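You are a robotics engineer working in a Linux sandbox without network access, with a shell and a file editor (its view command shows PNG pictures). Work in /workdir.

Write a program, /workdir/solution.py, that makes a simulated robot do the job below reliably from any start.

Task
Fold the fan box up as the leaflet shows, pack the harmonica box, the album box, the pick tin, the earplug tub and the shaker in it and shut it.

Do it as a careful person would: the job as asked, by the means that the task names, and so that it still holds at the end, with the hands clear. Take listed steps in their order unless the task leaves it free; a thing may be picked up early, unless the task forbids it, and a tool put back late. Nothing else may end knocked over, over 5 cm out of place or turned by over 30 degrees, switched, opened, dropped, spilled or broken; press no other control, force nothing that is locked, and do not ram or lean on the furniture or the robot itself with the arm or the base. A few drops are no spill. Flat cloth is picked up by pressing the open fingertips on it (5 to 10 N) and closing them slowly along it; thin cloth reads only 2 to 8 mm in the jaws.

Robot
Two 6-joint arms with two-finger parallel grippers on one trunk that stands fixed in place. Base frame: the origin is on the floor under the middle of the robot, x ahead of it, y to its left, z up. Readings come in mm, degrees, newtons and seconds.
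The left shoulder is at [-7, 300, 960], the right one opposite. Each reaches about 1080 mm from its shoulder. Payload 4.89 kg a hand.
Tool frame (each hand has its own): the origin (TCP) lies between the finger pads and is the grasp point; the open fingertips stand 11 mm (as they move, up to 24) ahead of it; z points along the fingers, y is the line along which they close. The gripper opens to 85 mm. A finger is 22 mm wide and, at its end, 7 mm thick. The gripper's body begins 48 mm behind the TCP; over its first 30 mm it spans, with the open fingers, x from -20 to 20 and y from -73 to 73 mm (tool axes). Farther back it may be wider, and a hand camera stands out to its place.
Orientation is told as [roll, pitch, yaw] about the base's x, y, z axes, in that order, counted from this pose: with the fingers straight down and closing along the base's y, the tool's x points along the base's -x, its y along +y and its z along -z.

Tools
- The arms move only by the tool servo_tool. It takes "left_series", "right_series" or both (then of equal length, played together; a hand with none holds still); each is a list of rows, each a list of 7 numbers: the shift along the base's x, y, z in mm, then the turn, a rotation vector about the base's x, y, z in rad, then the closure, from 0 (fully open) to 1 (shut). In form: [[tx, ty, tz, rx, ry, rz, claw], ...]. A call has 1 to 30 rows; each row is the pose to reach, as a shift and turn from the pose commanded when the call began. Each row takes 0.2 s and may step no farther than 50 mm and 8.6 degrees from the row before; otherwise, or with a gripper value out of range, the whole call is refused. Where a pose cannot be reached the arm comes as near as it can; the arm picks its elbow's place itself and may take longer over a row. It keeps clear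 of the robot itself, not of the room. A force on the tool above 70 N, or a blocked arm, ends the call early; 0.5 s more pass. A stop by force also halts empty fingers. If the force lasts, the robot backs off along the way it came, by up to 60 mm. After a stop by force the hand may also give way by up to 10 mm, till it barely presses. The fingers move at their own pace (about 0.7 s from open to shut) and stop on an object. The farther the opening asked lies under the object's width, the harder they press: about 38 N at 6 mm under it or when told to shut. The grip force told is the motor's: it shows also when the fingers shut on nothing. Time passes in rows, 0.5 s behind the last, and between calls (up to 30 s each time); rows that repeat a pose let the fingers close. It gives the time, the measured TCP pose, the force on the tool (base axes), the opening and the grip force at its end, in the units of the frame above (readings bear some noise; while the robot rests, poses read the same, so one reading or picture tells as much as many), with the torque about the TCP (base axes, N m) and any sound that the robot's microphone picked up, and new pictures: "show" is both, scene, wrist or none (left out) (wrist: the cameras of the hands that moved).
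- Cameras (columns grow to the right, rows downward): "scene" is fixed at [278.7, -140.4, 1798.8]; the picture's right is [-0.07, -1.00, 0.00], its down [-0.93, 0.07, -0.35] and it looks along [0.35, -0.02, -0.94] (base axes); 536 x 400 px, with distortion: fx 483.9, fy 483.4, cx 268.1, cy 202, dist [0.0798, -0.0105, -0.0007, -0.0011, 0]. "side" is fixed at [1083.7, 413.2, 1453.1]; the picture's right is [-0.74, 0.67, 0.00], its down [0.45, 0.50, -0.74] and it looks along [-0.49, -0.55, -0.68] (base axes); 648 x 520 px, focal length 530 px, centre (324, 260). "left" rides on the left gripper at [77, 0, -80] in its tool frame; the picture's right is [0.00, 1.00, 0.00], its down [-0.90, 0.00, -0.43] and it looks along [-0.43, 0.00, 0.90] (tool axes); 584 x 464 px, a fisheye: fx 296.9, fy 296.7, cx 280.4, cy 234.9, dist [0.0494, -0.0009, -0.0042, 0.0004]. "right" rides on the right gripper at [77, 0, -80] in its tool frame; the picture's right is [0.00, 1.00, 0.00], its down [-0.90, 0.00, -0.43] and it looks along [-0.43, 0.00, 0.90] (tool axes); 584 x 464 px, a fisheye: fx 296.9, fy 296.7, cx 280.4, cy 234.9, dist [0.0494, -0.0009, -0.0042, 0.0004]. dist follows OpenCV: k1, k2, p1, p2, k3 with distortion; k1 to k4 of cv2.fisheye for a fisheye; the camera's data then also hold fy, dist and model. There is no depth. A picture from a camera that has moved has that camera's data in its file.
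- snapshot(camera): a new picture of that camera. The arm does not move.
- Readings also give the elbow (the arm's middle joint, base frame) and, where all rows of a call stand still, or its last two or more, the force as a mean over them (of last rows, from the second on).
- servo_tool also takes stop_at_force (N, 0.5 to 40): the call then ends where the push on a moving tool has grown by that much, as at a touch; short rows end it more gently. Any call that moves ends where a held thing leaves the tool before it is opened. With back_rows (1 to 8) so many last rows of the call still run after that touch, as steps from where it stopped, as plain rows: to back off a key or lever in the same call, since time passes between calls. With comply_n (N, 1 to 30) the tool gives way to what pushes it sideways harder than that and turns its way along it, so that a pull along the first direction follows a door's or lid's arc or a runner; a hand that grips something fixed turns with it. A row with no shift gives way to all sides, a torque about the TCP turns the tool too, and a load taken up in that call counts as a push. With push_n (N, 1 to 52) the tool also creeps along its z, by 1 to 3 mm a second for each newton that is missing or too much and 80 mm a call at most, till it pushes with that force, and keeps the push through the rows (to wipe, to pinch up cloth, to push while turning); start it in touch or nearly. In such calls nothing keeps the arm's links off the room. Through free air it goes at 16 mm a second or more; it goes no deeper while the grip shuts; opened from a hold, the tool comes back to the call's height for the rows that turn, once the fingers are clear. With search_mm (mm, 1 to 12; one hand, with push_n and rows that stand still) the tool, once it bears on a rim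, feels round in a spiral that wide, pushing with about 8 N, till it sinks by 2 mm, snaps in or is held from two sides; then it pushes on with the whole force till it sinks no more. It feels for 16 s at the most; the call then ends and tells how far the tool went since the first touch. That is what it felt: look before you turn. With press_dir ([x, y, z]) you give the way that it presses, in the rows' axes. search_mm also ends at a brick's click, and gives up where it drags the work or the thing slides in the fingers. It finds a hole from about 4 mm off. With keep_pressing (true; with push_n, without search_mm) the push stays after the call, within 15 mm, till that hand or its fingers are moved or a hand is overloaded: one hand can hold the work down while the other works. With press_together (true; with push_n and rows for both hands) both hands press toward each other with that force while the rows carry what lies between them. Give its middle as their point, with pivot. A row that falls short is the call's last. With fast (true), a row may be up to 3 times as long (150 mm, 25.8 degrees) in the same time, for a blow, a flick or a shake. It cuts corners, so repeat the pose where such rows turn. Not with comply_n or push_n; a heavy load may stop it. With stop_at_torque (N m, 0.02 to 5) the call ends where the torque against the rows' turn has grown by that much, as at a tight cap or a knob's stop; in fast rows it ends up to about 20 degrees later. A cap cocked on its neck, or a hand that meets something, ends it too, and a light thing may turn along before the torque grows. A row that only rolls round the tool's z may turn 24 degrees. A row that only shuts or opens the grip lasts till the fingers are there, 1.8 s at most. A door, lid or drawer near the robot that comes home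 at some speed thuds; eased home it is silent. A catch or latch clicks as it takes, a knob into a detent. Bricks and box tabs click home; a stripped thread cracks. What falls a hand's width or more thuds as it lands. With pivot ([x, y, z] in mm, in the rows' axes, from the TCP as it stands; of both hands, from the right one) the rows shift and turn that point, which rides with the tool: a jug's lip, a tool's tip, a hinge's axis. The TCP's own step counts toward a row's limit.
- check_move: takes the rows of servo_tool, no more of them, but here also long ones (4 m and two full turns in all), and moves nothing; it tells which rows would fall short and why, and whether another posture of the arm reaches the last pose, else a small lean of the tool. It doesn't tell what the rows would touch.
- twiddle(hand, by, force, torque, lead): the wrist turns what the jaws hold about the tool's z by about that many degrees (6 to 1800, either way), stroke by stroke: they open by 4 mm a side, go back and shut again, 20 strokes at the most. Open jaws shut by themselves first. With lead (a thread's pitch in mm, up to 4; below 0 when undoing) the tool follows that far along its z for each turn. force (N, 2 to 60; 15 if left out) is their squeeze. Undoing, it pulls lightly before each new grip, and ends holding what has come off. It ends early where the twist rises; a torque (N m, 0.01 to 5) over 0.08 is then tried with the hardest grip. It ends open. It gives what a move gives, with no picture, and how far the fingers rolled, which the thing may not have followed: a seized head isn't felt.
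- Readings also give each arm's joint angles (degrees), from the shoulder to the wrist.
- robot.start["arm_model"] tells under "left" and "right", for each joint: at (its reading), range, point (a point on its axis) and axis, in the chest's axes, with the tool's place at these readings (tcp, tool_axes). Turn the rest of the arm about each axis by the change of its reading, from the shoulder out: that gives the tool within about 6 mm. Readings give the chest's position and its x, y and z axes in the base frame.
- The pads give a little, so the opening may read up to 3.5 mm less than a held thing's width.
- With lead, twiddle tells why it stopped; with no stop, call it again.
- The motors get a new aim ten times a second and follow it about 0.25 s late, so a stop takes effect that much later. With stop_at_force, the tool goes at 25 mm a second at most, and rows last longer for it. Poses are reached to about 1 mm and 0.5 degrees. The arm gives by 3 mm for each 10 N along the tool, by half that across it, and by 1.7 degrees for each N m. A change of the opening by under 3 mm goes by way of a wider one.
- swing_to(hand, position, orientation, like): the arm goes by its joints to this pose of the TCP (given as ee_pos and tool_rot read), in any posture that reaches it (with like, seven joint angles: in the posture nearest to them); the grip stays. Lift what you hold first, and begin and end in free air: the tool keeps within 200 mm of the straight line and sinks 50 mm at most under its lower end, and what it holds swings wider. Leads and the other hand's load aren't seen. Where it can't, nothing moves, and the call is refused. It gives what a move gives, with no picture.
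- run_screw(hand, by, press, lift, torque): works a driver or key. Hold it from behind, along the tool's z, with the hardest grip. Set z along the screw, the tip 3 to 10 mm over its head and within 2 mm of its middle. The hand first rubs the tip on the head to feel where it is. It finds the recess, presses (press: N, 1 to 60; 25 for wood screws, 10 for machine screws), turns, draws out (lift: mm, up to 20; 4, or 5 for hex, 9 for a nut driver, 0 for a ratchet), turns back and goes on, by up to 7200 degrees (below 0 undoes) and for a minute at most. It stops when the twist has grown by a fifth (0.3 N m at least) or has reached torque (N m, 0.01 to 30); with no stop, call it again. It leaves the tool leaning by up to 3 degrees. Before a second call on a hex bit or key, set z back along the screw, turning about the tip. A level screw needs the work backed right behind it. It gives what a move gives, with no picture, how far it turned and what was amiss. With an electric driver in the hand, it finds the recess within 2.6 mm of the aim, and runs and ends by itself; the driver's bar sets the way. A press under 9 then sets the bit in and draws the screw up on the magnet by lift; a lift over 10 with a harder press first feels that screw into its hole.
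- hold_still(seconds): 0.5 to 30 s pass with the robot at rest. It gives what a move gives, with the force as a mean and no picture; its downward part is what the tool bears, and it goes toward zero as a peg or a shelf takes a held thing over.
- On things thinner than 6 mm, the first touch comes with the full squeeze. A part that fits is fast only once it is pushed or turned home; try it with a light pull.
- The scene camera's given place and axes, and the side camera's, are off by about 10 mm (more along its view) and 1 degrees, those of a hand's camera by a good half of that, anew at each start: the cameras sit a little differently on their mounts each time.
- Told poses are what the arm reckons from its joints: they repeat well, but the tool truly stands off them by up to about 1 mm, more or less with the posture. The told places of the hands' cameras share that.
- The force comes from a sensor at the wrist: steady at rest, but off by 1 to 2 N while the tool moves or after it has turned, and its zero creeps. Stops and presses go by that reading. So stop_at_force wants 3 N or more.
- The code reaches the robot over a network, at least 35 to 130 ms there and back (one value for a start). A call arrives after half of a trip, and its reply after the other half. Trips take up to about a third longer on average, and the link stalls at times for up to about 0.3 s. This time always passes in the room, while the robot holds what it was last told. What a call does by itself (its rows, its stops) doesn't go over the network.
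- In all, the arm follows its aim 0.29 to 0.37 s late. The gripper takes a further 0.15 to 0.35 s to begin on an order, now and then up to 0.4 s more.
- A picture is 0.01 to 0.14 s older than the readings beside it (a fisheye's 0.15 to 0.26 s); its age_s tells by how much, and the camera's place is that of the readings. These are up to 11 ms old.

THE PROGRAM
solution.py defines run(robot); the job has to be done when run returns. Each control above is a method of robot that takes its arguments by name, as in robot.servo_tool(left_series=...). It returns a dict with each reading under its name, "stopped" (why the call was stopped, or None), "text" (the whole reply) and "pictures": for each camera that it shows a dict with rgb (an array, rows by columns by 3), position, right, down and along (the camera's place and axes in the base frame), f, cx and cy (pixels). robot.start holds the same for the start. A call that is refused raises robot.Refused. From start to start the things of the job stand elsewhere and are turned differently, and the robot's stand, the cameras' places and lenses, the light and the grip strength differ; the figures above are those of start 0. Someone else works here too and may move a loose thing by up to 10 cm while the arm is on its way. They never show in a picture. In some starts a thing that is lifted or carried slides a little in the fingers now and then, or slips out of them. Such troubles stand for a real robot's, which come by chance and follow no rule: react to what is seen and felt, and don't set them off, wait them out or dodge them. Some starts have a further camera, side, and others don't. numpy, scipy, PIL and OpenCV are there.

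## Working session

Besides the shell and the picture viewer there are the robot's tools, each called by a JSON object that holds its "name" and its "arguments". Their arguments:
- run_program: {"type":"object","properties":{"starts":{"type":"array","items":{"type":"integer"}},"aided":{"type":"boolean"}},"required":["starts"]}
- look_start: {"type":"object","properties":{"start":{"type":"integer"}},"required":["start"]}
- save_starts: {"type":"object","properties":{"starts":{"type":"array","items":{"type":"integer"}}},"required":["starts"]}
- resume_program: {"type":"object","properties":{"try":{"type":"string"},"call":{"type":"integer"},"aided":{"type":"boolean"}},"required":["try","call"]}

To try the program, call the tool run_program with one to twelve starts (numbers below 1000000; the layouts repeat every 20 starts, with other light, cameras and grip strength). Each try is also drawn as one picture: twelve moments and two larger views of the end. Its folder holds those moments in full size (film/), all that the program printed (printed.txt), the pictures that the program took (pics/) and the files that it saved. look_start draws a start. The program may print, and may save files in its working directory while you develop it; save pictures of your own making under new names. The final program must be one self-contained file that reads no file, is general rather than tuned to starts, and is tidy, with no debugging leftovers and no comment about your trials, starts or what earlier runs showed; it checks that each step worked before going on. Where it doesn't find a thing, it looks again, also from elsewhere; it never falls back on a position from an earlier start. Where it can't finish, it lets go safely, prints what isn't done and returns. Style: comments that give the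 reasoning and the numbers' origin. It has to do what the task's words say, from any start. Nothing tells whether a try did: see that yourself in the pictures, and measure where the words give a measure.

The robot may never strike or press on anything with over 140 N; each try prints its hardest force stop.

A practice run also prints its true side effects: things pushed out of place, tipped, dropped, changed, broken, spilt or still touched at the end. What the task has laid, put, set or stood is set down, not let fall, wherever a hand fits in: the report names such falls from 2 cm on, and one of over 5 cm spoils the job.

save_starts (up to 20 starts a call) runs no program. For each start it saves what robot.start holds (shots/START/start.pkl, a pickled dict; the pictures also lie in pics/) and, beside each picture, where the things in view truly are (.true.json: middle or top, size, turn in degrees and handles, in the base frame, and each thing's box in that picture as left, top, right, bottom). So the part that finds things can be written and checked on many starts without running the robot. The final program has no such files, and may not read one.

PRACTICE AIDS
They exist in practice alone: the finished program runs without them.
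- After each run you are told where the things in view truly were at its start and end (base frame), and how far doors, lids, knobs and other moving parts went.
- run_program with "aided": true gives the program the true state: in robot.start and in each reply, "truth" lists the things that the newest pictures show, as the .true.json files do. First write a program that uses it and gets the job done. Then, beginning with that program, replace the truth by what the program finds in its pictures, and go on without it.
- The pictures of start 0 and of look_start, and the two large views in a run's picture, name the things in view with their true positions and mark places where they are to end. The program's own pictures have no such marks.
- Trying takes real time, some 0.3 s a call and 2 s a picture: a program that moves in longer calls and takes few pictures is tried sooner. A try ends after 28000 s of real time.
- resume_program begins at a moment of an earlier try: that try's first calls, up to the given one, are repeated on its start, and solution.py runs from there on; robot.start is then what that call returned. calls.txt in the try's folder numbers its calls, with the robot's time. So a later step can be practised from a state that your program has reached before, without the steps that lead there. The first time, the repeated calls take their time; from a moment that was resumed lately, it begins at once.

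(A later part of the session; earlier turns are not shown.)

View /tmp/s8x.png

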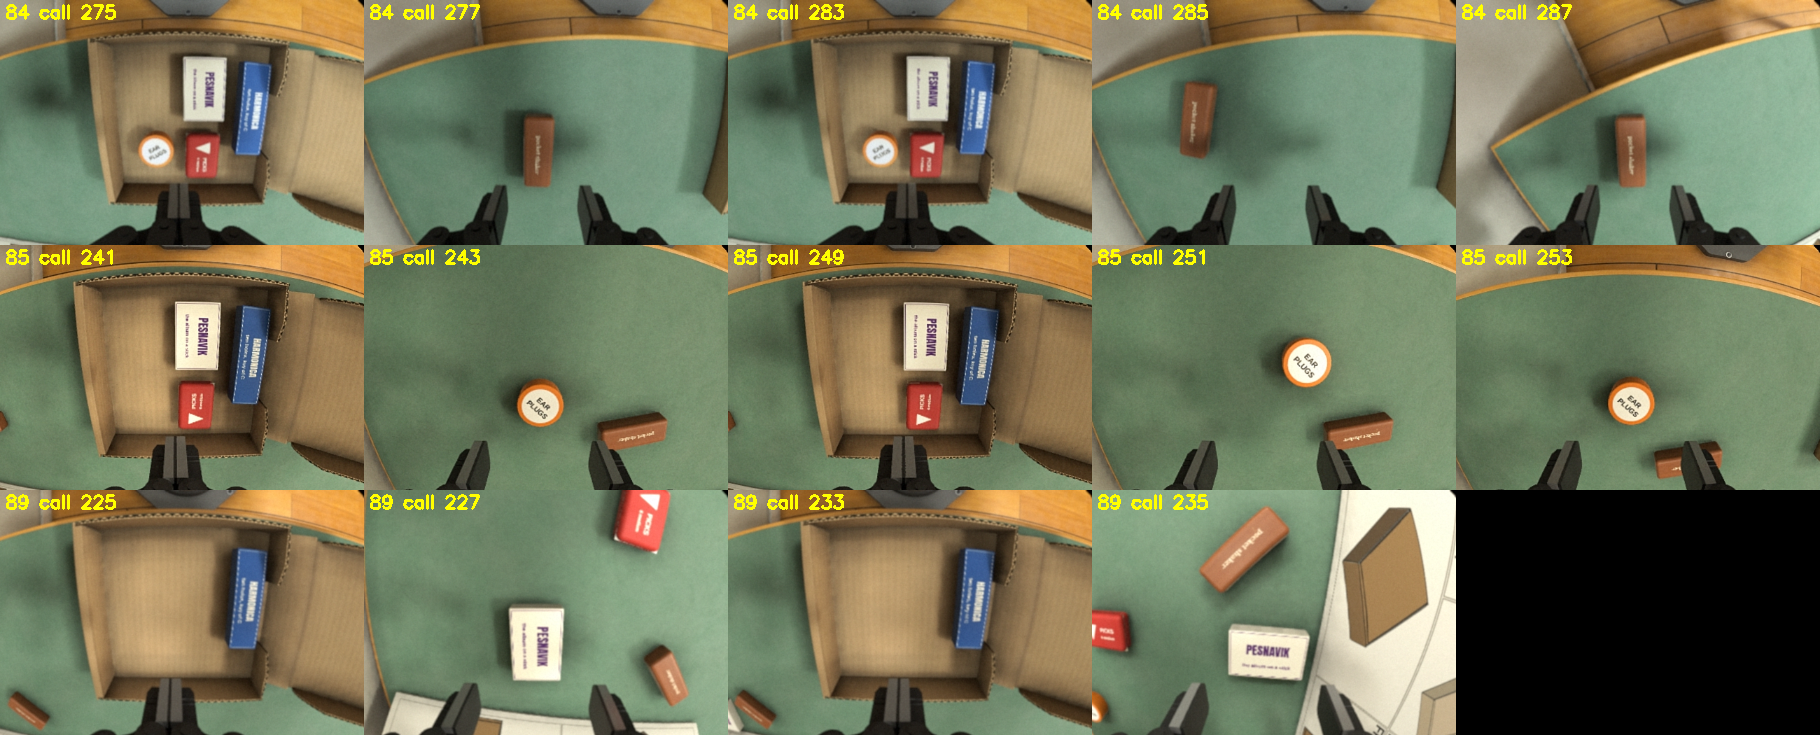

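{"name": "run_program", "arguments": {"starts": [94,95,96,97,98,99,100,101,102,103,104,111], "aided": false}}

```text
start 94: the program ran to its end; ended at 682 s after 298 calls; force stops 0; side effects: none; picture: runs/058_start94/film.png
truly, at the start (base frame, mm): fan box middle [669.0, 19.0, 741.0], turned -17.0 degrees; harmonica box middle [609.0, -318.0, 751.0], turned -95.0 degrees; fan box inside top [669.0, 21.0, 743.0], turned -17.0 degrees; album box middle [726.0, -240.0, 749.0], turned -43.0 degrees; pick tin middle [533.0, -405.0, 749.0], turned -6.0 degrees; earplug tub middle [536.0, -267.0, 750.0], turned 110.0 degrees; shaker middle [732.0, -410.0, 751.0], turned -40.0 degrees; fan box left side middle [558.0, 52.0, 741.0], turned to 0.0 degrees (shut 90.0, open 0.0); fan box left back ear middle [592.0, 167.0, 741.0], turned to 0.0 degrees (shut 90.0, open 0.0); fan box left front ear middle [523.0, -65.0, 741.0], turned to -0.0 degrees (shut 90.0, open 0.0); fan box back wall middle [703.0, 135.0, 741.0], turned to -0.0 degrees (shut 90.0, open 0.0); fan box front wall middle [634.0, -96.0, 741.0], turned to -0.0 degrees (shut 90.0, open 0.0); fan box left lid wing middle [635.0, 279.0, 741.0], turned to 0.0 degrees (shut 90.0, open 0.0); fan box wall top middle [627.0, -123.0, 741.0], turned to -0.0 degrees (shut 90.0, open 0.0); fan box inner wall middle [619.0, -148.0, 741.0], turned to 0.0 degrees (shut 90.0, open 0.0); fan box right side middle [780.0, -13.0, 741.0], turned to 0.0 degrees (shut 90.0, open 0.0)
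truly, at the end (base frame, mm): fan box middle [576.0, -32.0, 741.0], turned -1.0 degrees; harmonica box middle [560.0, 37.0, 754.0], turned -2.0 degrees; fan box inside top [576.0, -30.0, 743.0], turned -1.0 degrees; album box middle [539.0, -19.0, 752.0], turned -1.0 degrees; pick tin middle [621.0, -19.0, 752.0], turned -1.0 degrees; earplug tub middle [610.0, -74.0, 753.0], turned 20.0 degrees; shaker middle [543.0, -72.0, 754.0], turned -1.0 degrees; fan box wall top middle [575.0, -126.0, 790.0], turned to 85.0 degrees (shut 90.0, open 0.0); fan box front wall middle [575.0, -129.0, 766.0], turned to 89.4 degrees (shut 90.0, open 0.0); fan box inner wall middle [575.0, -122.0, 766.0], turned to 94.1 degrees (shut 90.0, open 0.0); fan box lid flap middle [575.0, -118.0, 764.0], turned to 87.9 degrees (shut 90.0, open 0.0); fan box left front ear middle [512.0, -125.0, 766.0], turned to 89.6 degrees (shut 90.0, open 0.0); fan box right front ear middle [637.0, -126.0, 766.0], turned to 89.6 degrees (shut 90.0, open 0.0); fan box lid middle [576.0, -27.0, 787.0], turned to 92.2 degrees (shut 90.0, open 0.0); fan box left back ear middle [513.0, 62.0, 766.0], turned to 89.5 degrees (shut 90.0, open 0.0); fan box back wall middle [577.0, 65.0, 766.0], turned to 89.5 degrees (shut 90.0, open 0.0)
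truly, parts that move: fan box left side turns from 90 (shut) to 0 (open) degrees: 0 at the start, 0 to 158.4 on the way, 89.3 at the end; fan box left back ear turns from 90 (shut) to 0 (open) degrees: 0 at the start, -70.8 to 163.4 on the way, 89.5 at the end; fan box left front ear turns from 90 (shut) to 0 (open) degrees: -0 at the start, -70.8 to 163.7 on the way, 89.6 at the end; fan box back wall turns from 90 (shut) to 0 (open) degrees: -0 at the start, -0.2 to 90.6 on the way, 89.5 at the end; fan box front wall turns from 90 (shut) to 0 (open) degrees: -0 at the start, -0.1 to 90.6 on the way, 89.4 at the end; fan box left lid wing turns from 90 (shut) to 0 (open) degrees: 0 at the start, 0 to 161.5 on the way, 93.5 at the end; fan box wall top turns from 90 (shut) to 0 (open) degrees: -0 at the start, -0 to 91.6 on the way, 85 at the end; fan box inner wall turns from 90 (shut) to 0 (open) degrees: 0 at the start, 0 to 127.9 on the way, 94.1 at the end
The fan box is folded, packed and shut.

start 95: the program ran to its end; ended at 721 s after 318 calls; force stops 0; side effects: none; picture: runs/058_start95/film.png
truly, at the start (base frame, mm): fan box middle [518.0, -50.0, 741.0], turned -22.0 degrees; harmonica box middle [613.0, -438.0, 751.0], turned -1.0 degrees; fan box inside top [518.0, -48.0, 743.0], turned -22.0 degrees; album box middle [587.0, -314.0, 749.0], turned 19.0 degrees; pick tin middle [466.0, -417.0, 749.0], turned -86.0 degrees; earplug tub middle [475.0, -342.0, 750.0], turned -111.0 degrees; shaker middle [515.0, -510.0, 751.0], turned 43.0 degrees; fan box front wall middle [472.0, -161.0, 741.0], turned to -0.0 degrees (shut 90.0, open 0.0); fan box left side middle [411.0, -6.0, 741.0], turned to 0.0 degrees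 (shut 90.0, open 0.0); fan box wall top middle [462.0, -187.0, 741.0], turned to -0.0 degrees (shut 90.0, open 0.0); fan box left front ear middle [365.0, -119.0, 741.0], turned to -0.0 degrees (shut 90.0, open 0.0); fan box inner wall middle [452.0, -212.0, 741.0], turned to 0.0 degrees (shut 90.0, open 0.0); fan box right side middle [625.0, -93.0, 741.0], turned to 0.0 degrees (shut 90.0, open 0.0); fan box right front ear middle [579.0, -206.0, 741.0], turned to -0.0 degrees (shut 90.0, open 0.0); fan box back wall middle [563.0, 62.0, 741.0], turned to -0.0 degrees (shut 90.0, open 0.0); fan box left back ear middle [456.0, 105.0, 741.0], turned to 0.0 degrees (shut 90.0, open 0.0)
truly, at the end (base frame, mm): fan box middle [478.0, -29.0, 741.0], turned 0.0 degrees; harmonica box middle [460.0, 44.0, 754.0], turned -1.0 degrees; fan box inside top [478.0, -27.0, 743.0], turned 0.0 degrees; album box middle [441.0, -14.0, 752.0], turned 0.0 degrees; pick tin middle [523.0, -14.0, 752.0], turned 0.0 degrees; earplug tub middle [513.0, -68.0, 763.0], turned 35.0 degrees; shaker middle [444.0, -67.0, 754.0], turned 0.0 degrees; fan box wall top middle [478.0, -122.0, 790.0], turned to 87.1 degrees (shut 90.0, open 0.0); fan box front wall middle [478.0, -125.0, 766.0], turned to 89.4 degrees (shut 90.0, open 0.0); fan box inner wall middle [478.0, -118.0, 766.0], turned to 92.1 degrees (shut 90.0, open 0.0); fan box lid flap middle [478.0, -114.0, 765.0], turned to 87.3 degrees (shut 90.0, open 0.0); fan box right front ear middle [541.0, -122.0, 766.0], turned to 89.6 degrees (shut 90.0, open 0.0); fan box left front ear middle [416.0, -122.0, 766.0], turned to 89.6 degrees (shut 90.0, open 0.0); fan box lid middle [478.0, -23.0, 787.0], turned to 92.7 degrees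 (shut 90.0, open 0.0); fan box left back ear middle [413.0, 65.0, 766.0], turned to 89.5 degrees (shut 90.0, open 0.0); fan box back wall middle [478.0, 68.0, 766.0], turned to 88.9 degrees (shut 90.0, open 0.0)
truly, parts that move: fan box front wall turns from 90 (shut) to 0 (open) degrees: -0 at the start, -0.1 to 90.6 on the way, 89.4 at the end; fan box left side turns from 90 (shut) to 0 (open) degrees: 0 at the start, 0 to 158.8 on the way, 89.3 at the end; fan box wall top turns from 90 (shut) to 0 (open) degrees: -0 at the start, -0 to 91.6 on the way, 87.1 at the end; fan box left front ear turns from 90 (shut) to 0 (open) degrees: -0 at the start, -72.2 to 163.3 on the way, 89.6 at the end; fan box inner wall turns from 90 (shut) to 0 (open) degrees: 0 at the start, 0 to 125.4 on the way, 92.1 at the end; fan box right side turns from 90 (shut) to 0 (open) degrees: 0 at the start, 0 to 155.7 on the way, 89.3 at the end; fan box right front ear turns from 90 (shut) to 0 (open) degrees: -0 at the start, -62 to 163.7 on the way, 89.6 at the end; fan box back wall turns from 90 (shut) to 0 (open) degrees: -0 at the start, -0.2 to 90.6 on the way, 88.9 at the end
The fan box is folded, packed and shut.

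start 96: the program ran to its end; ended at 731 s after 321 calls; force stops 0; side effects: none; picture: runs/058_start96/film.png
truly, at the start (base frame, mm): fan box middle [782.0, 56.0, 741.0], turned 14.0 degrees; harmonica box middle [741.0, -410.0, 751.0], turned 158.0 degrees; fan box inside top [782.0, 58.0, 743.0], turned 14.0 degrees; album box middle [705.0, -249.0, 749.0], turned 127.0 degrees; pick tin middle [715.0, -334.0, 749.0], turned 0.0 degrees; earplug tub middle [850.0, -258.0, 750.0], turned 2.0 degrees; shaker middle [849.0, -399.0, 751.0], turned -78.0 degrees; fan box left back ear middle [641.0, 146.0, 741.0], turned to 0.0 degrees (shut 90.0, open 0.0); fan box left side middle [670.0, 29.0, 741.0], turned to 0.0 degrees (shut 90.0, open 0.0); fan box left lid wing middle [623.0, 264.0, 741.0], turned to 0.0 degrees (shut 90.0, open 0.0); fan box back wall middle [754.0, 173.0, 741.0], turned to -0.0 degrees (shut 90.0, open 0.0); fan box left front ear middle [699.0, -90.0, 741.0], turned to -0.0 degrees (shut 90.0, open 0.0); fan box lid middle [726.0, 286.0, 741.0], turned to 0.0 degrees (shut 90.0, open 0.0)
truly, at the end (base frame, mm): fan box middle [716.0, -31.0, 741.0], turned 0.0 degrees; harmonica box middle [698.0, 37.0, 754.0], turned 179.0 degrees; fan box inside top [716.0, -29.0, 743.0], turned 0.0 degrees; album box middle [680.0, -14.0, 752.0], turned -179.0 degrees; pick tin middle [760.0, -17.0, 752.0], turned 0.0 degrees; earplug tub middle [749.0, -70.0, 753.0], turned -88.0 degrees; shaker middle [681.0, -70.0, 754.0], turned -1.0 degrees; fan box wall top middle [715.0, -124.0, 790.0], turned to 84.1 degrees (shut 90.0, open 0.0); fan box front wall middle [715.0, -127.0, 766.0], turned to 89.4 degrees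 (shut 90.0, open 0.0); fan box inner wall middle [715.0, -120.0, 767.0], turned to 95.0 degrees (shut 90.0, open 0.0); fan box lid flap middle [715.0, -116.0, 764.0], turned to 86.7 degrees (shut 90.0, open 0.0); fan box left front ear middle [653.0, -124.0, 766.0], turned to 89.6 degrees (shut 90.0, open 0.0); fan box right front ear middle [778.0, -124.0, 766.0], turned to 89.6 degrees (shut 90.0, open 0.0); fan box lid middle [716.0, -24.0, 787.0], turned to 93.3 degrees (shut 90.0, open 0.0); fan box left back ear middle [651.0, 63.0, 766.0], turned to 89.5 degrees (shut 90.0, open 0.0); fan box back wall middle [716.0, 67.0, 766.0], turned to 88.4 degrees (shut 90.0, open 0.0)
truly, parts that move: fan box left back ear turns from 90 (shut) to 0 (open) degrees: 0 at the start, -72.7 to 163.6 on the way, 89.5 at the end; fan box left side turns from 90 (shut) to 0 (open) degrees: 0 at the start, 0 to 159 on the way, 89.2 at the end; fan box left lid wing turns from 90 (shut) to 0 (open) degrees: 0 at the start, -0.8 to 160.9 on the way, 93.5 at the end; fan box back wall turns from 90 (shut) to 0 (open) degrees: -0 at the start, -0.1 to 90.6 on the way, 88.4 at the end; fan box left front ear turns from 90 (shut) to 0 (open) degrees: -0 at the start, -72.7 to 163.3 on the way, 89.6 at the end; fan box lid turns from 90 (shut) to 0 (open) degrees: 0 at the start, -0.8 to 93.3 on the way, 93.3 at the end; fan box right back ear turns from 90 (shut) to 0 (open) degrees: 0 at the start, -68.6 to 163.4 on the way, 89.5 at the end; fan box right side turns from 90 (shut) to 0 (open) degrees: 0 at the start, 0 to 157.7 on the way, 89.2 at the end
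The fan box is folded, packed and shut.

start 97: the program ran to its end; ended at 691 s after 299 calls; force stops 0; side effects: none; picture: runs/058_start97/film.png
truly, at the start (base frame, mm): fan box middle [800.0, 46.0, 741.0], turned -29.0 degrees; harmonica box middle [707.0, -243.0, 751.0], turned -154.0 degrees; fan box inside top [801.0, 48.0, 743.0], turned -29.0 degrees; album box middle [819.0, -429.0, 749.0], turned 155.0 degrees; pick tin middle [725.0, -435.0, 749.0], turned 15.0 degrees; earplug tub middle [868.0, -197.0, 750.0], turned -21.0 degrees; shaker middle [759.0, -341.0, 751.0], turned -179.0 degrees; fan box left front ear middle [640.0, -5.0, 741.0], turned to -0.0 degrees (shut 90.0, open 0.0); fan box left side middle [699.0, 102.0, 741.0], turned to 0.0 degrees (shut 90.0, open 0.0); fan box left back ear middle [758.0, 207.0, 741.0], turned to 0.0 degrees (shut 90.0, open 0.0); fan box inner wall middle [715.0, -107.0, 741.0], turned to 0.0 degrees (shut 90.0, open 0.0); fan box front wall middle [741.0, -59.0, 741.0], turned to -0.0 degrees (shut 90.0, open 0.0); fan box wall top middle [728.0, -83.0, 741.0], turned to -0.0 degrees (shut 90.0, open 0.0); fan box back wall middle [859.0, 152.0, 741.0], turned to -0.0 degrees (shut 90.0, open 0.0)
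truly, at the end (base frame, mm): fan box middle [717.0, -17.0, 741.0], turned -1.0 degrees; harmonica box middle [703.0, 52.0, 754.0], turned -179.0 degrees; fan box inside top [717.0, -15.0, 743.0], turned -1.0 degrees; album box middle [681.0, 0.0, 752.0], turned -180.0 degrees; pick tin middle [763.0, -3.0, 752.0], turned 0.0 degrees; earplug tub middle [751.0, -57.0, 753.0], turned -111.0 degrees; shaker middle [684.0, -56.0, 754.0], turned 180.0 degrees; fan box wall top middle [716.0, -110.0, 790.0], turned to 84.1 degrees (shut 90.0, open 0.0); fan box front wall middle [716.0, -114.0, 766.0], turned to 89.4 degrees (shut 90.0, open 0.0); fan box inner wall middle [716.0, -107.0, 767.0], turned to 95.0 degrees (shut 90.0, open 0.0); fan box lid flap middle [716.0, -103.0, 767.0], turned to 88.1 degrees (shut 90.0, open 0.0); fan box right front ear middle [779.0, -111.0, 766.0], turned to 89.6 degrees (shut 90.0, open 0.0); fan box left front ear middle [654.0, -110.0, 766.0], turned to 89.6 degrees (shut 90.0, open 0.0); fan box lid middle [717.0, -11.0, 788.0], turned to 91.9 degrees (shut 90.0, open 0.0); fan box left back ear middle [653.0, 77.0, 766.0], turned to 89.5 degrees (shut 90.0, open 0.0); fan box back wall middle [718.0, 80.0, 766.0], turned to 88.9 degrees (shut 90.0, open 0.0)
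truly, parts that move: fan box left front ear turns from 90 (shut) to 0 (open) degrees: -0 at the start, -69.4 to 162.2 on the way, 89.6 at the end; fan box left side turns from 90 (shut) to 0 (open) degrees: 0 at the start, 0 to 157.9 on the way, 89.2 at the end; fan box left back ear turns from 90 (shut) to 0 (open) degrees: 0 at the start, -69.4 to 163.9 on the way, 89.5 at the end; fan box inner wall turns from 90 (shut) to 0 (open) degrees: 0 at the start, 0 to 126 on the way, 95 at the end; fan box front wall turns from 90 (shut) to 0 (open) degrees: -0 at the start, -0.1 to 90.6 on the way, 89.4 at the end; fan box wall top turns from 90 (shut) to 0 (open) degrees: -0 at the start, -0 to 90.1 on the way, 84.1 at the end; fan box back wall turns from 90 (shut) to 0 (open) degrees: -0 at the start, -0.2 to 90.6 on the way, 88.9 at the end; fan box lid turns from 90 (shut) to 0 (open) degrees: 0 at the start, -0.8 to 91.9 on the way, 91.9 at the end
The fan box is folded, packed and shut.

start 98: the program ran to its end; ended at 669 s after 303 calls; force stops 0; side effects: none; picture: runs/058_start98/film.png
truly, at the start (base frame, mm): fan box middle [556.0, -6.0, 741.0], turned -3.0 degrees; harmonica box middle [551.0, -232.0, 751.0], turned -179.0 degrees; fan box inside top [556.0, -5.0, 743.0], turned -3.0 degrees; album box middle [510.0, -461.0, 749.0], turned 166.0 degrees; pick tin middle [662.0, -372.0, 749.0], turned -176.0 degrees; earplug tub middle [694.0, -292.0, 750.0], turned 152.0 degrees; shaker middle [599.0, -298.0, 751.0], turned -148.0 degrees; fan box back wall middle [563.0, 114.0, 741.0], turned to -0.0 degrees (shut 90.0, open 0.0); fan box right side middle [672.0, -12.0, 741.0], turned to 0.0 degrees (shut 90.0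, open 0.0); fan box left side middle [441.0, 0.0, 741.0], turned to 0.0 degrees (shut 90.0, open 0.0); fan box front wall middle [550.0, -127.0, 741.0], turned to -0.0 degrees (shut 90.0, open 0.0); fan box right back ear middle [678.0, 108.0, 741.0], turned to 0.0 degrees (shut 90.0, open 0.0); fan box left back ear middle [447.0, 120.0, 741.0], turned to 0.0 degrees (shut 90.0, open 0.0); fan box wall top middle [549.0, -154.0, 741.0], turned to -0.0 degrees (shut 90.0, open 0.0); fan box right front ear middle [665.0, -135.0, 741.0], turned to -0.0 degrees (shut 90.0, open 0.0); fan box left front ear middle [435.0, -123.0, 741.0], turned to -0.0 degrees (shut 90.0, open 0.0)
truly, at the end (base frame, mm): fan box middle [527.0, -32.0, 741.0], turned 0.0 degrees; harmonica box middle [511.0, 36.0, 754.0], turned 179.0 degrees; fan box inside top [527.0, -30.0, 743.0], turned 0.0 degrees; album box middle [490.0, -16.0, 752.0], turned -179.0 degrees; pick tin middle [573.0, -18.0, 752.0], turned 180.0 degrees; earplug tub middle [560.0, -72.0, 753.0], turned 62.0 degrees; shaker middle [493.0, -71.0, 754.0], turned 179.0 degrees; fan box wall top middle [526.0, -125.0, 790.0], turned to 85.1 degrees (shut 90.0, open 0.0); fan box front wall middle [526.0, -129.0, 766.0], turned to 89.4 degrees (shut 90.0, open 0.0); fan box inner wall middle [526.0, -122.0, 766.0], turned to 94.0 degrees (shut 90.0, open 0.0); fan box lid flap middle [526.0, -118.0, 764.0], turned to 87.9 degrees (shut 90.0, open 0.0); fan box left front ear middle [464.0, -125.0, 766.0], turned to 89.6 degrees (shut 90.0, open 0.0); fan box right front ear middle [589.0, -126.0, 766.0], turned to 89.6 degrees (shut 90.0, open 0.0); fan box lid middle [527.0, -27.0, 787.0], turned to 92.2 degrees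 (shut 90.0, open 0.0); fan box left back ear middle [463.0, 62.0, 766.0], turned to 89.5 degrees (shut 90.0, open 0.0); fan box back wall middle [528.0, 65.0, 766.0], turned to 89.5 degrees (shut 90.0, open 0.0)
truly, parts that move: fan box back wall turns from 90 (shut) to 0 (open) degrees: -0 at the start, -0.2 to 90.6 on the way, 89.5 at the end; fan box right side turns from 90 (shut) to 0 (open) degrees: 0 at the start, 0 to 155 on the way, 89.3 at the end; fan box left side turns from 90 (shut) to 0 (open) degrees: 0 at the start, 0 to 158 on the way, 89.3 at the end; fan box front wall turns from 90 (shut) to 0 (open) degrees: -0 at the start, -0.1 to 90.6 on the way, 89.4 at the end; fan box right back ear turns from 90 (shut) to 0 (open) degrees: 0 at the start, -59.5 to 165.6 on the way, 89.6 at the end; fan box left back ear turns from 90 (shut) to 0 (open) degrees: 0 at the start, -69.6 to 163.2 on the way, 89.5 at the end; fan box wall top turns from 90 (shut) to 0 (open) degrees: -0 at the start, -0.7 to 91.7 on the way, 85.1 at the end; fan box right front ear turns from 90 (shut) to 0 (open) degrees: -0 at the start, -59.5 to 163.2 on the way, 89.6 at the end
The fan box is folded, packed and shut.

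start 99: the program ran to its end; ended at 712 s after 324 calls; force stops 0; side effects: none; picture: runs/058_start99/film.png
truly, at the start (base frame, mm): fan box middle [566.0, 29.0, 741.0], turned -2.0 degrees; harmonica box middle [457.0, -267.0, 751.0], turned 71.0 degrees; fan box inside top [566.0, 30.0, 743.0], turned -2.0 degrees; album box middle [582.0, -239.0, 749.0], turned -18.0 degrees; pick tin middle [531.0, -445.0, 749.0], turned 130.0 degrees; earplug tub middle [563.0, -327.0, 750.0], turned -104.0 degrees; shaker middle [441.0, -404.0, 751.0], turned 57.0 degrees; fan box right side middle [682.0, 24.0, 741.0], turned to 0.0 degrees (shut 90.0, open 0.0); fan box right back ear middle [686.0, 144.0, 741.0], turned to 0.0 degrees (shut 90.0, open 0.0); fan box back wall middle [571.0, 149.0, 741.0], turned to -0.0 degrees (shut 90.0, open 0.0); fan box right front ear middle [677.0, -98.0, 741.0], turned to -0.0 degrees (shut 90.0, open 0.0); fan box front wall middle [562.0, -92.0, 741.0], turned to -0.0 degrees (shut 90.0, open 0.0); fan box wall top middle [561.0, -119.0, 741.0], turned to -0.0 degrees (shut 90.0, open 0.0); fan box left side middle [451.0, 33.0, 741.0], turned to 0.0 degrees (shut 90.0, open 0.0); fan box right lid wing middle [681.0, 264.0, 741.0], turned to 0.0 degrees (shut 90.0, open 0.0); fan box left back ear middle [456.0, 153.0, 741.0], turned to 0.0 degrees (shut 90.0, open 0.0)
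truly, at the end (base frame, mm): fan box middle [478.0, -34.0, 741.0], turned -1.0 degrees; harmonica box middle [462.0, 35.0, 754.0], turned 176.0 degrees; fan box inside top [478.0, -32.0, 743.0], turned -1.0 degrees; album box middle [441.0, -17.0, 752.0], turned 0.0 degrees; pick tin middle [522.0, -19.0, 752.0], turned 179.0 degrees; earplug tub middle [510.0, -74.0, 753.0], turned 167.0 degrees; shaker middle [443.0, -72.0, 754.0], turned -2.0 degrees; fan box wall top middle [476.0, -127.0, 790.0], turned to 83.8 degrees (shut 90.0, open 0.0); fan box front wall middle [476.0, -130.0, 766.0], turned to 89.4 degrees (shut 90.0, open 0.0); fan box inner wall middle [476.0, -123.0, 767.0], turned to 95.3 degrees (shut 90.0, open 0.0); fan box lid flap middle [477.0, -119.0, 766.0], turned to 87.8 degrees (shut 90.0, open 0.0); fan box left front ear middle [414.0, -126.0, 766.0], turned to 89.6 degrees (shut 90.0, open 0.0); fan box right front ear middle [539.0, -128.0, 766.0], turned to 89.6 degrees (shut 90.0, open 0.0); fan box lid middle [478.0, -28.0, 787.0], turned to 92.2 degrees (shut 90.0, open 0.0); fan box left back ear middle [415.0, 61.0, 766.0], turned to 89.5 degrees (shut 90.0, open 0.0); fan box back wall middle [480.0, 63.0, 766.0], turned to 89.1 degrees (shut 90.0, open 0.0)
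truly, parts that move: fan box right side turns from 90 (shut) to 0 (open) degrees: 0 at the start, 0 to 153 on the way, 89.2 at the end; fan box right back ear turns from 90 (shut) to 0 (open) degrees: 0 at the start, -52.9 to 164 on the way, 89.7 at the end; fan box back wall turns from 90 (shut) to 0 (open) degrees: -0 at the start, -0.2 to 90.6 on the way, 89.1 at the end; fan box right front ear turns from 90 (shut) to 0 (open) degrees: -0 at the start, -53 to 164.4 on the way, 89.6 at the end; fan box front wall turns from 90 (shut) to 0 (open) degrees: -0 at the start, -0.1 to 91.4 on the way, 89.4 at the end; fan box wall top turns from 90 (shut) to 0 (open) degrees: -0 at the start, -0 to 90.9 on the way, 83.8 at the end; fan box left side turns from 90 (shut) to 0 (open) degrees: 0 at the start, 0 to 158.5 on the way, 89.2 at the end; fan box right lid wing turns from 90 (shut) to 0 (open) degrees: 0 at the start, 0 to 155.9 on the way, 91.2 at the end
The fan box is folded, packed and shut.

start 100: the program ran to its end; ended at 729 s after 319 calls; force stops 0; side effects: none; picture: runs/058_start100/film.png
truly, at the start (base frame, mm): fan box middle [650.0, -57.0, 741.0], turned 0.0 degrees; harmonica box middle [628.0, -466.0, 751.0], turned -53.0 degrees; fan box inside top [650.0, -55.0, 743.0], turned 0.0 degrees; album box middle [659.0, -339.0, 749.0], turned -157.0 degrees; pick tin middle [547.0, -512.0, 749.0], turned 91.0 degrees; earplug tub middle [520.0, -325.0, 750.0], turned 88.0 degrees; shaker middle [727.0, -418.0, 751.0], turned 2.0 degrees; fan box left side middle [534.0, -57.0, 741.0], turned to 0.0 degrees (shut 90.0, open 0.0); fan box left front ear middle [535.0, -180.0, 741.0], turned to -0.0 degrees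 (shut 90.0, open 0.0); fan box left back ear middle [533.0, 63.0, 741.0], turned to 0.0 degrees (shut 90.0, open 0.0); fan box front wall middle [650.0, -177.0, 741.0], turned to -0.0 degrees (shut 90.0, open 0.0); fan box back wall middle [649.0, 64.0, 741.0], turned to 0.0 degrees (shut 90.0, open 0.0); fan box wall top middle [651.0, -205.0, 741.0], turned to 0.0 degrees (shut 90.0, open 0.0); fan box inner wall middle [651.0, -232.0, 741.0], turned to 0.0 degrees (shut 90.0, open 0.0); fan box right side middle [765.0, -56.0, 741.0], turned to -0.0 degrees (shut 90.0, open 0.0); fan box right front ear middle [766.0, -178.0, 741.0], turned to 0.0 degrees (shut 90.0, open 0.0)
truly, at the end (base frame, mm): fan box middle [579.0, -56.0, 741.0], turned 1.0 degrees; harmonica box middle [560.0, 13.0, 754.0], turned 0.0 degrees; fan box inside top [579.0, -54.0, 743.0], turned 1.0 degrees; album box middle [544.0, -42.0, 752.0], turned -179.0 degrees; pick tin middle [623.0, -40.0, 752.0], turned -179.0 degrees; earplug tub middle [615.0, -94.0, 753.0], turned -3.0 degrees; shaker middle [548.0, -94.0, 754.0], turned 1.0 degrees; fan box wall top middle [580.0, -149.0, 790.0], turned to 86.4 degrees (shut 90.0, open 0.0); fan box front wall middle [580.0, -153.0, 766.0], turned to 89.4 degrees (shut 90.0, open 0.0); fan box inner wall middle [580.0, -146.0, 766.0], turned to 92.8 degrees (shut 90.0, open 0.0); fan box lid flap middle [580.0, -142.0, 763.0], turned to 86.8 degrees (shut 90.0, open 0.0); fan box left front ear middle [518.0, -150.0, 766.0], turned to 89.6 degrees (shut 90.0, open 0.0); fan box right front ear middle [643.0, -149.0, 766.0], turned to 89.6 degrees (shut 90.0, open 0.0); fan box lid middle [579.0, -50.0, 786.0], turned to 93.2 degrees (shut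 90.0, open 0.0); fan box left back ear middle [513.0, 37.0, 766.0], turned to 89.5 degrees (shut 90.0, open 0.0); fan box back wall middle [578.0, 41.0, 766.0], turned to 88.9 degrees (shut 90.0, open 0.0)
truly, parts that move: fan box left side turns from 90 (shut) to 0 (open) degrees: 0 at the start, 0 to 158.8 on the way, 89.2 at the end; fan box left front ear turns from 90 (shut) to 0 (open) degrees: -0 at the start, -72 to 163.4 on the way, 89.6 at the end; fan box left back ear turns from 90 (shut) to 0 (open) degrees: 0 at the start, -72 to 163 on the way, 89.5 at the end; fan box front wall turns from 90 (shut) to 0 (open) degrees: -0 at the start, -0.1 to 90.6 on the way, 89.4 at the end; fan box back wall turns from 90 (shut) to 0 (open) degrees: 0 at the start, -0.2 to 90.6 on the way, 88.9 at the end; fan box wall top turns from 90 (shut) to 0 (open) degrees: 0 at the start, 0 to 90.7 on the way, 86.4 at the end; fan box inner wall turns from 90 (shut) to 0 (open) degrees: 0 at the start, 0 to 126.6 on the way, 92.8 at the end; fan box right side turns from 90 (shut) to 0 (open) degrees: -0 at the start, -0 to 157.6 on the way, 89.2 at the end
The fan box is folded, packed and shut.

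start 101: the program ran to its end; ended at 654 s after 297 calls; force stops 0; side effects: none; picture: runs/058_start101/film.png
truly, at the start (base frame, mm): fan box middle [506.0, 14.0, 741.0], turned -12.0 degrees; harmonica box middle [446.0, -345.0, 751.0], turned -22.0 degrees; fan box inside top [506.0, 16.0, 743.0], turned -12.0 degrees; album box middle [430.0, -249.0, 749.0], turned -33.0 degrees; pick tin middle [523.0, -267.0, 749.0], turned -164.0 degrees; earplug tub middle [488.0, -469.0, 750.0], turned 88.0 degrees; shaker middle [608.0, -421.0, 751.0], turned 100.0 degrees; fan box right side middle [619.0, -10.0, 741.0], turned to 0.0 degrees (shut 90.0, open 0.0); fan box back wall middle [531.0, 132.0, 741.0], turned to -0.0 degrees (shut 90.0, open 0.0); fan box right back ear middle [644.0, 108.0, 741.0], turned to 0.0 degrees (shut 90.0, open 0.0); fan box front wall middle [481.0, -104.0, 741.0], turned to -0.0 degrees (shut 90.0, open 0.0); fan box right front ear middle [594.0, -130.0, 741.0], turned to -0.0 degrees (shut 90.0, open 0.0); fan box wall top middle [476.0, -131.0, 741.0], turned to -0.0 degrees (shut 90.0, open 0.0); fan box left side middle [393.0, 38.0, 741.0], turned to 0.0 degrees (shut 90.0, open 0.0); fan box inner wall middle [470.0, -157.0, 741.0], turned to 0.0 degrees (shut 90.0, open 0.0); fan box left back ear middle [418.0, 155.0, 741.0], turned to 0.0 degrees (shut 90.0, open 0.0)
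truly, at the end (base frame, mm): fan box middle [477.0, -31.0, 741.0], turned 0.0 degrees; harmonica box middle [461.0, 39.0, 754.0], turned -1.0 degrees; fan box inside top [477.0, -30.0, 743.0], turned 0.0 degrees; album box middle [441.0, -16.0, 752.0], turned 1.0 degrees; pick tin middle [521.0, -16.0, 752.0], turned -180.0 degrees; earplug tub middle [511.0, -69.0, 753.0], turned -5.0 degrees; shaker middle [445.0, -69.0, 754.0], turned 180.0 degrees; fan box wall top middle [476.0, -125.0, 790.0], turned to 85.1 degrees (shut 90.0, open 0.0); fan box front wall middle [476.0, -128.0, 766.0], turned to 89.4 degrees (shut 90.0, open 0.0); fan box inner wall middle [476.0, -121.0, 766.0], turned to 94.1 degrees (shut 90.0, open 0.0); fan box lid flap middle [476.0, -117.0, 763.0], turned to 86.4 degrees (shut 90.0, open 0.0); fan box left front ear middle [413.0, -124.0, 766.0], turned to 89.6 degrees (shut 90.0, open 0.0); fan box right front ear middle [538.0, -125.0, 766.0], turned to 89.6 degrees (shut 90.0, open 0.0); fan box lid middle [477.0, -25.0, 786.0], turned to 93.5 degrees (shut 90.0, open 0.0); fan box left back ear middle [413.0, 63.0, 766.0], turned to 89.5 degrees (shut 90.0, open 0.0); fan box back wall middle [477.0, 66.0, 766.0], turned to 88.6 degrees (shut 90.0, open 0.0)
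truly, parts that move: fan box right side turns from 90 (shut) to 0 (open) degrees: 0 at the start, 0 to 156.4 on the way, 89.3 at the end; fan box back wall turns from 90 (shut) to 0 (open) degrees: -0 at the start, -0.2 to 90.6 on the way, 88.6 at the end; fan box right back ear turns from 90 (shut) to 0 (open) degrees: 0 at the start, -64.1 to 164 on the way, 89.8 at the end; fan box front wall turns from 90 (shut) to 0 (open) degrees: -0 at the start, -0.1 to 90.7 on the way, 89.4 at the end; fan box right front ear turns from 90 (shut) to 0 (open) degrees: -0 at the start, -64.2 to 163.7 on the way, 89.6 at the end; fan box wall top turns from 90 (shut) to 0 (open) degrees: -0 at the start, -0 to 91.8 on the way, 85.1 at the end; fan box left side turns from 90 (shut) to 0 (open) degrees: 0 at the start, 0 to 159.1 on the way, 89.3 at the end; fan box inner wall turns from 90 (shut) to 0 (open) degrees: 0 at the start, 0 to 123.6 on the way, 94.1 at the end
The fan box is folded, packed and shut.

start 102: the program ran to its end; ended at 676 s after 297 calls; force stops 0; side effects: none; picture: runs/058_start102/film.png
truly, at the start (base frame, mm): fan box middle [559.0, -59.0, 741.0], turned -8.0 degrees; harmonica box middle [467.0, -313.0, 751.0], turned 81.0 degrees; fan box inside top [559.0, -58.0, 743.0], turned -8.0 degrees; album box middle [645.0, -320.0, 749.0], turned -24.0 degrees; pick tin middle [624.0, -415.0, 749.0], turned 73.0 degrees; earplug tub middle [544.0, -328.0, 750.0], turned 24.0 degrees; shaker middle [639.0, -542.0, 751.0], turned 71.0 degrees; fan box back wall middle [576.0, 60.0, 741.0], turned to -0.0 degrees (shut 90.0, open 0.0); fan box left side middle [444.0, -43.0, 741.0], turned to 0.0 degrees (shut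 90.0, open 0.0); fan box right side middle [673.0, -76.0, 741.0], turned to 0.0 degrees (shut 90.0, open 0.0); fan box left back ear middle [462.0, 76.0, 741.0], turned to 0.0 degrees (shut 90.0, open 0.0); fan box right back ear middle [690.0, 43.0, 741.0], turned to 0.0 degrees (shut 90.0, open 0.0); fan box front wall middle [541.0, -179.0, 741.0], turned to -0.0 degrees (shut 90.0, open 0.0); fan box wall top middle [538.0, -206.0, 741.0], turned to -0.0 degrees (shut 90.0, open 0.0); fan box left front ear middle [427.0, -164.0, 741.0], turned to -0.0 degrees (shut 90.0, open 0.0); fan box right front ear middle [656.0, -197.0, 741.0], turned to -0.0 degrees (shut 90.0, open 0.0)
truly, at the end (base frame, mm): fan box middle [528.0, -29.0, 741.0], turned -1.0 degrees; harmonica box middle [515.0, 42.0, 754.0], turned 178.0 degrees; fan box inside top [528.0, -27.0, 743.0], turned -1.0 degrees; album box middle [493.0, -15.0, 752.0], turned 0.0 degrees; pick tin middle [575.0, -14.0, 752.0], turned 179.0 degrees; earplug tub middle [562.0, -68.0, 753.0], turned -66.0 degrees; shaker middle [495.0, -67.0, 754.0], turned 179.0 degrees; fan box wall top middle [527.0, -122.0, 790.0], turned to 84.8 degrees (shut 90.0, open 0.0); fan box front wall middle [527.0, -126.0, 766.0], turned to 89.4 degrees (shut 90.0, open 0.0); fan box inner wall middle [527.0, -119.0, 767.0], turned to 94.4 degrees (shut 90.0, open 0.0); fan box lid flap middle [527.0, -114.0, 764.0], turned to 86.6 degrees (shut 90.0, open 0.0); fan box right front ear middle [590.0, -123.0, 766.0], turned to 89.6 degrees (shut 90.0, open 0.0); fan box left front ear middle [465.0, -122.0, 766.0], turned to 89.6 degrees (shut 90.0, open 0.0); fan box lid middle [528.0, -23.0, 787.0], turned to 93.3 degrees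 (shut 90.0, open 0.0); fan box left back ear middle [465.0, 65.0, 766.0], turned to 89.5 degrees (shut 90.0, open 0.0); fan box back wall middle [529.0, 68.0, 766.0], turned to 88.4 degrees (shut 90.0, open 0.0)
truly, parts that move: fan box back wall turns from 90 (shut) to 0 (open) degrees: -0 at the start, -0.2 to 90.5 on the way, 88.4 at the end; fan box left side turns from 90 (shut) to 0 (open) degrees: 0 at the start, 0 to 158.4 on the way, 89.2 at the end; fan box right side turns from 90 (shut) to 0 (open) degrees: 0 at the start, 0 to 155.5 on the way, 89.2 at the end; fan box left back ear turns from 90 (shut) to 0 (open) degrees: 0 at the start, -70.8 to 161.9 on the way, 89.5 at the end; fan box right back ear turns from 90 (shut) to 0 (open) degrees: 0 at the start, -61.3 to 163.4 on the way, 89.5 at the end; fan box front wall turns from 90 (shut) to 0 (open) degrees: -0 at the start, -0.1 to 90.8 on the way, 89.4 at the end; fan box wall top turns from 90 (shut) to 0 (open) degrees: -0 at the start, -0 to 91 on the way, 84.8 at the end; fan box left front ear turns from 90 (shut) to 0 (open) degrees: -0 at the start, -70.9 to 164.4 on the way, 89.6 at the end
The fan box is folded, packed and shut.

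start 103: the program ran to its end; ended at 709 s after 305 calls; force stops 0; side effects: none; picture: runs/058_start103/film.png
truly, at the start (base frame, mm): fan box middle [577.0, 20.0, 741.0], turned 1.0 degrees; harmonica box middle [567.0, -400.0, 751.0], turned 107.0 degrees; fan box inside top [577.0, 21.0, 743.0], turned 1.0 degrees; album box middle [662.0, -233.0, 749.0], turned 90.0 degrees; pick tin middle [511.0, -273.0, 749.0], turned -18.0 degrees; earplug tub middle [584.0, -268.0, 750.0], turned -86.0 degrees; shaker middle [647.0, -404.0, 751.0], turned -58.0 degrees; fan box back wall middle [574.0, 140.0, 741.0], turned to -0.0 degrees (shut 90.0, open 0.0); fan box left side middle [461.0, 17.0, 741.0], turned to 0.0 degrees (shut 90.0, open 0.0); fan box left back ear middle [459.0, 137.0, 741.0], turned to 0.0 degrees (shut 90.0, open 0.0); fan box right side middle [692.0, 22.0, 741.0], turned to 0.0 degrees (shut 90.0, open 0.0); fan box right back ear middle [689.0, 142.0, 741.0], turned to 0.0 degrees (shut 90.0, open 0.0); fan box front wall middle [579.0, -101.0, 741.0], turned to -0.0 degrees (shut 90.0, open 0.0); fan box left front ear middle [464.0, -105.0, 741.0], turned to -0.0 degrees (shut 90.0, open 0.0); fan box wall top middle [580.0, -128.0, 741.0], turned to -0.0 degrees (shut 90.0, open 0.0); fan box lid middle [572.0, 256.0, 741.0], turned to 0.0 degrees (shut 90.0, open 0.0)
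truly, at the end (base frame, mm): fan box middle [528.0, -33.0, 741.0], turned -1.0 degrees; harmonica box middle [513.0, 36.0, 754.0], turned 179.0 degrees; fan box inside top [528.0, -31.0, 743.0], turned -1.0 degrees; album box middle [492.0, -18.0, 752.0], turned 180.0 degrees; pick tin middle [572.0, -19.0, 752.0], turned -1.0 degrees; earplug tub middle [561.0, -73.0, 753.0], turned -176.0 degrees; shaker middle [495.0, -71.0, 754.0], turned -1.0 degrees; fan box wall top middle [527.0, -126.0, 790.0], turned to 85.7 degrees (shut 90.0, open 0.0); fan box front wall middle [527.0, -130.0, 766.0], turned to 89.4 degrees (shut 90.0, open 0.0); fan box inner wall middle [527.0, -123.0, 766.0], turned to 93.4 degrees (shut 90.0, open 0.0); fan box lid flap middle [527.0, -119.0, 764.0], turned to 88.0 degrees (shut 90.0, open 0.0); fan box left front ear middle [464.0, -126.0, 766.0], turned to 89.6 degrees (shut 90.0, open 0.0); fan box right front ear middle [589.0, -127.0, 766.0], turned to 89.6 degrees (shut 90.0, open 0.0); fan box lid middle [528.0, -27.0, 787.0], turned to 92.2 degrees (shut 90.0, open 0.0); fan box left back ear middle [464.0, 61.0, 766.0], turned to 89.6 degrees (shut 90.0, open 0.0); fan box back wall middle [529.0, 64.0, 766.0], turned to 89.5 degrees (shut 90.0, open 0.0)
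truly, parts that move: fan box back wall turns from 90 (shut) to 0 (open) degrees: -0 at the start, -0.2 to 90.6 on the way, 89.5 at the end; fan box left side turns from 90 (shut) to 0 (open) degrees: 0 at the start, 0 to 158.8 on the way, 89.3 at the end; fan box left back ear turns from 90 (shut) to 0 (open) degrees: 0 at the start, -72.2 to 163 on the way, 89.6 at the end; fan box right side turns from 90 (shut) to 0 (open) degrees: 0 at the start, 0 to 156.2 on the way, 89.3 at the end; fan box right back ear turns from 90 (shut) to 0 (open) degrees: 0 at the start, -63.5 to 163.9 on the way, 89.7 at the end; fan box front wall turns from 90 (shut) to 0 (open) degrees: -0 at the start, -0.1 to 90.6 on the way, 89.4 at the end; fan box left front ear turns from 90 (shut) to 0 (open) degrees: -0 at the start, -72.3 to 163.7 on the way, 89.6 at the end; fan box wall top turns from 90 (shut) to 0 (open) degrees: -0 at the start, -0 to 91.6 on the way, 85.7 at the end
The fan box is folded, packed and shut.

start 104: the program ran to its end; ended at 684 s after 305 calls; force stops 1, the hardest at 70 N; side effects: none; picture: runs/058_start104/film.png
truly, at the start (base frame, mm): fan box middle [551.0, 7.0, 741.0], turned -2.0 degrees; harmonica box middle [550.0, -263.0, 751.0], turned -7.0 degrees; fan box inside top [551.0, 8.0, 743.0], turned -2.0 degrees; album box middle [619.0, -421.0, 749.0], turned -85.0 degrees; pick tin middle [672.0, -320.0, 749.0], turned 22.0 degrees; earplug tub middle [670.0, -224.0, 750.0], turned -150.0 degrees; shaker middle [526.0, -356.0, 751.0], turned -8.0 degrees; fan box back wall middle [555.0, 127.0, 741.0], turned to -0.0 degrees (shut 90.0, open 0.0); fan box right back ear middle [671.0, 122.0, 741.0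], turned to 0.0 degrees (shut 90.0, open 0.0); fan box right side middle [666.0, 2.0, 741.0], turned to 0.0 degrees (shut 90.0, open 0.0); fan box left back ear middle [440.0, 131.0, 741.0], turned to 0.0 degrees (shut 90.0, open 0.0); fan box left side middle [435.0, 11.0, 741.0], turned to 0.0 degrees (shut 90.0, open 0.0); fan box lid middle [560.0, 243.0, 741.0], turned to 0.0 degrees (shut 90.0, open 0.0); fan box right lid wing middle [666.0, 242.0, 741.0], turned to 0.0 degrees (shut 90.0, open 0.0); fan box front wall middle [546.0, -114.0, 741.0], turned to -0.0 degrees (shut 90.0, open 0.0); fan box right front ear middle [662.0, -120.0, 741.0], turned to -0.0 degrees (shut 90.0, open 0.0)
truly, at the end (base frame, mm): fan box middle [525.0, -30.0, 741.0], turned -1.0 degrees; harmonica box middle [512.0, 40.0, 754.0], turned -1.0 degrees; fan box inside top [525.0, -28.0, 743.0], turned -1.0 degrees; album box middle [489.0, -14.0, 752.0], turned 0.0 degrees; pick tin middle [568.0, -14.0, 752.0], turned -1.0 degrees; earplug tub middle [559.0, -70.0, 753.0], turned 119.0 degrees; shaker middle [491.0, -67.0, 754.0], turned -1.0 degrees; fan box wall top middle [524.0, -123.0, 790.0], turned to 86.5 degrees (shut 90.0, open 0.0); fan box front wall middle [524.0, -127.0, 766.0], turned to 89.4 degrees (shut 90.0, open 0.0); fan box inner wall middle [524.0, -119.0, 766.0], turned to 92.7 degrees (shut 90.0, open 0.0); fan box lid flap middle [524.0, -116.0, 764.0], turned to 87.7 degrees (shut 90.0, open 0.0); fan box right front ear middle [587.0, -124.0, 766.0], turned to 89.6 degrees (shut 90.0, open 0.0); fan box left front ear middle [462.0, -122.0, 766.0], turned to 89.6 degrees (shut 90.0, open 0.0); fan box lid middle [525.0, -24.0, 787.0], turned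 to 92.4 degrees (shut 90.0, open 0.0); fan box left back ear middle [462.0, 65.0, 766.0], turned to 89.5 degrees (shut 90.0, open 0.0); fan box back wall middle [527.0, 67.0, 766.0], turned to 89.3 degrees (shut 90.0, open 0.0)
truly, parts that move: fan box back wall turns from 90 (shut) to 0 (open) degrees: -0 at the start, -0.2 to 90.6 on the way, 89.3 at the end; fan box right back ear turns from 90 (shut) to 0 (open) degrees: 0 at the start, -64.7 to 164 on the way, 89.6 at the end; fan box right side turns from 90 (shut) to 0 (open) degrees: 0 at the start, 0 to 156.6 on the way, 89.4 at the end; fan box left back ear turns from 90 (shut) to 0 (open) degrees: 0 at the start, -71 to 162.2 on the way, 89.5 at the end; fan box left side turns from 90 (shut) to 0 (open) degrees: 0 at the start, 0 to 158.5 on the way, 89.4 at the end; fan box lid turns from 90 (shut) to 0 (open) degrees: 0 at the start, -0.7 to 92.4 on the way, 92.4 at the end; fan box right lid wing turns from 90 (shut) to 0 (open) degrees: 0 at the start, 0 to 159.6 on the way, 93.5 at the end; fan box front wall turns from 90 (shut) to 0 (open) degrees: -0 at the start, -0.1 to 90.6 on the way, 89.4 at the end
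The fan box is folded, packed and shut.

start 111: the program ran to its end; ended at 700 s after 297 calls; force stops 0; side effects: none; picture: runs/058_start111/film.png
truly, at the start (base frame, mm): fan box middle [668.0, 19.0, 741.0], turned -8.0 degrees; harmonica box middle [602.0, -483.0, 751.0], turned 93.0 degrees; fan box inside top [668.0, 21.0, 743.0], turned -8.0 degrees; album box middle [708.0, -403.0, 749.0], turned -12.0 degrees; pick tin middle [654.0, -278.0, 749.0], turned 100.0 degrees; earplug tub middle [622.0, -375.0, 750.0], turned 64.0 degrees; shaker middle [745.0, -316.0, 751.0], turned 178.0 degrees; fan box back wall middle [684.0, 138.0, 741.0], turned to -0.0 degrees (shut 90.0, open 0.0); fan box left side middle [553.0, 35.0, 741.0], turned to 0.0 degrees (shut 90.0, open 0.0); fan box left back ear middle [570.0, 154.0, 741.0], turned to 0.0 degrees (shut 90.0, open 0.0); fan box right side middle [782.0, 3.0, 741.0], turned to 0.0 degrees (shut 90.0, open 0.0); fan box front wall middle [651.0, -101.0, 741.0], turned to -0.0 degrees (shut 90.0, open 0.0); fan box right back ear middle [799.0, 122.0, 741.0], turned to 0.0 degrees (shut 90.0, open 0.0); fan box left front ear middle [537.0, -87.0, 741.0], turned to -0.0 degrees (shut 90.0, open 0.0); fan box wall top middle [648.0, -128.0, 741.0], turned to -0.0 degrees (shut 90.0, open 0.0); fan box lid middle [700.0, 253.0, 741.0], turned to 0.0 degrees (shut 90.0, open 0.0)
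truly, at the end (base frame, mm): fan box middle [629.0, -33.0, 741.0], turned -1.0 degrees; harmonica box middle [615.0, 36.0, 754.0], turned 178.0 degrees; fan box inside top [629.0, -32.0, 743.0], turned -1.0 degrees; album box middle [593.0, -18.0, 752.0], turned -1.0 degrees; pick tin middle [674.0, -20.0, 752.0], turned 179.0 degrees; earplug tub middle [662.0, -73.0, 753.0], turned -26.0 degrees; shaker middle [595.0, -71.0, 754.0], turned 179.0 degrees; fan box wall top middle [627.0, -127.0, 790.0], turned to 84.3 degrees (shut 90.0, open 0.0); fan box front wall middle [627.0, -130.0, 766.0], turned to 89.4 degrees (shut 90.0, open 0.0); fan box inner wall middle [627.0, -123.0, 767.0], turned to 94.8 degrees (shut 90.0, open 0.0); fan box lid flap middle [627.0, -119.0, 766.0], turned to 87.7 degrees (shut 90.0, open 0.0); fan box left front ear middle [564.0, -126.0, 766.0], turned to 89.6 degrees (shut 90.0, open 0.0); fan box right front ear middle [689.0, -128.0, 766.0], turned to 89.6 degrees (shut 90.0, open 0.0); fan box lid middle [629.0, -28.0, 788.0], turned to 92.3 degrees (shut 90.0, open 0.0); fan box left back ear middle [566.0, 61.0, 766.0], turned to 89.5 degrees (shut 90.0, open 0.0); fan box back wall middle [631.0, 64.0, 766.0], turned to 89.0 degrees (shut 90.0, open 0.0)
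truly, parts that move: fan box back wall turns from 90 (shut) to 0 (open) degrees: -0 at the start, -0.2 to 90.6 on the way, 89 at the end; fan box left side turns from 90 (shut) to 0 (open) degrees: 0 at the start, 0 to 158.4 on the way, 89.2 at the end; fan box left back ear turns from 90 (shut) to 0 (open) degrees: 0 at the start, -70.9 to 162.9 on the way, 89.5 at the end; fan box right side turns from 90 (shut) to 0 (open) degrees: 0 at the start, 0 to 153.8 on the way, 89.1 at the end; fan box front wall turns from 90 (shut) to 0 (open) degrees: -0 at the start, -0.1 to 90.7 on the way, 89.4 at the end; fan box right back ear turns from 90 (shut) to 0 (open) degrees: 0 at the start, -55.6 to 163.4 on the way, 89.7 at the end; fan box left front ear turns from 90 (shut) to 0 (open) degrees: -0 at the start, -70.9 to 164.2 on the way, 89.6 at the end; fan box wall top turns from 90 (shut) to 0 (open) degrees: -0 at the start, -0 to 90.6 on the way, 84.3 at the end
The fan box is folded, packed and shut.
```

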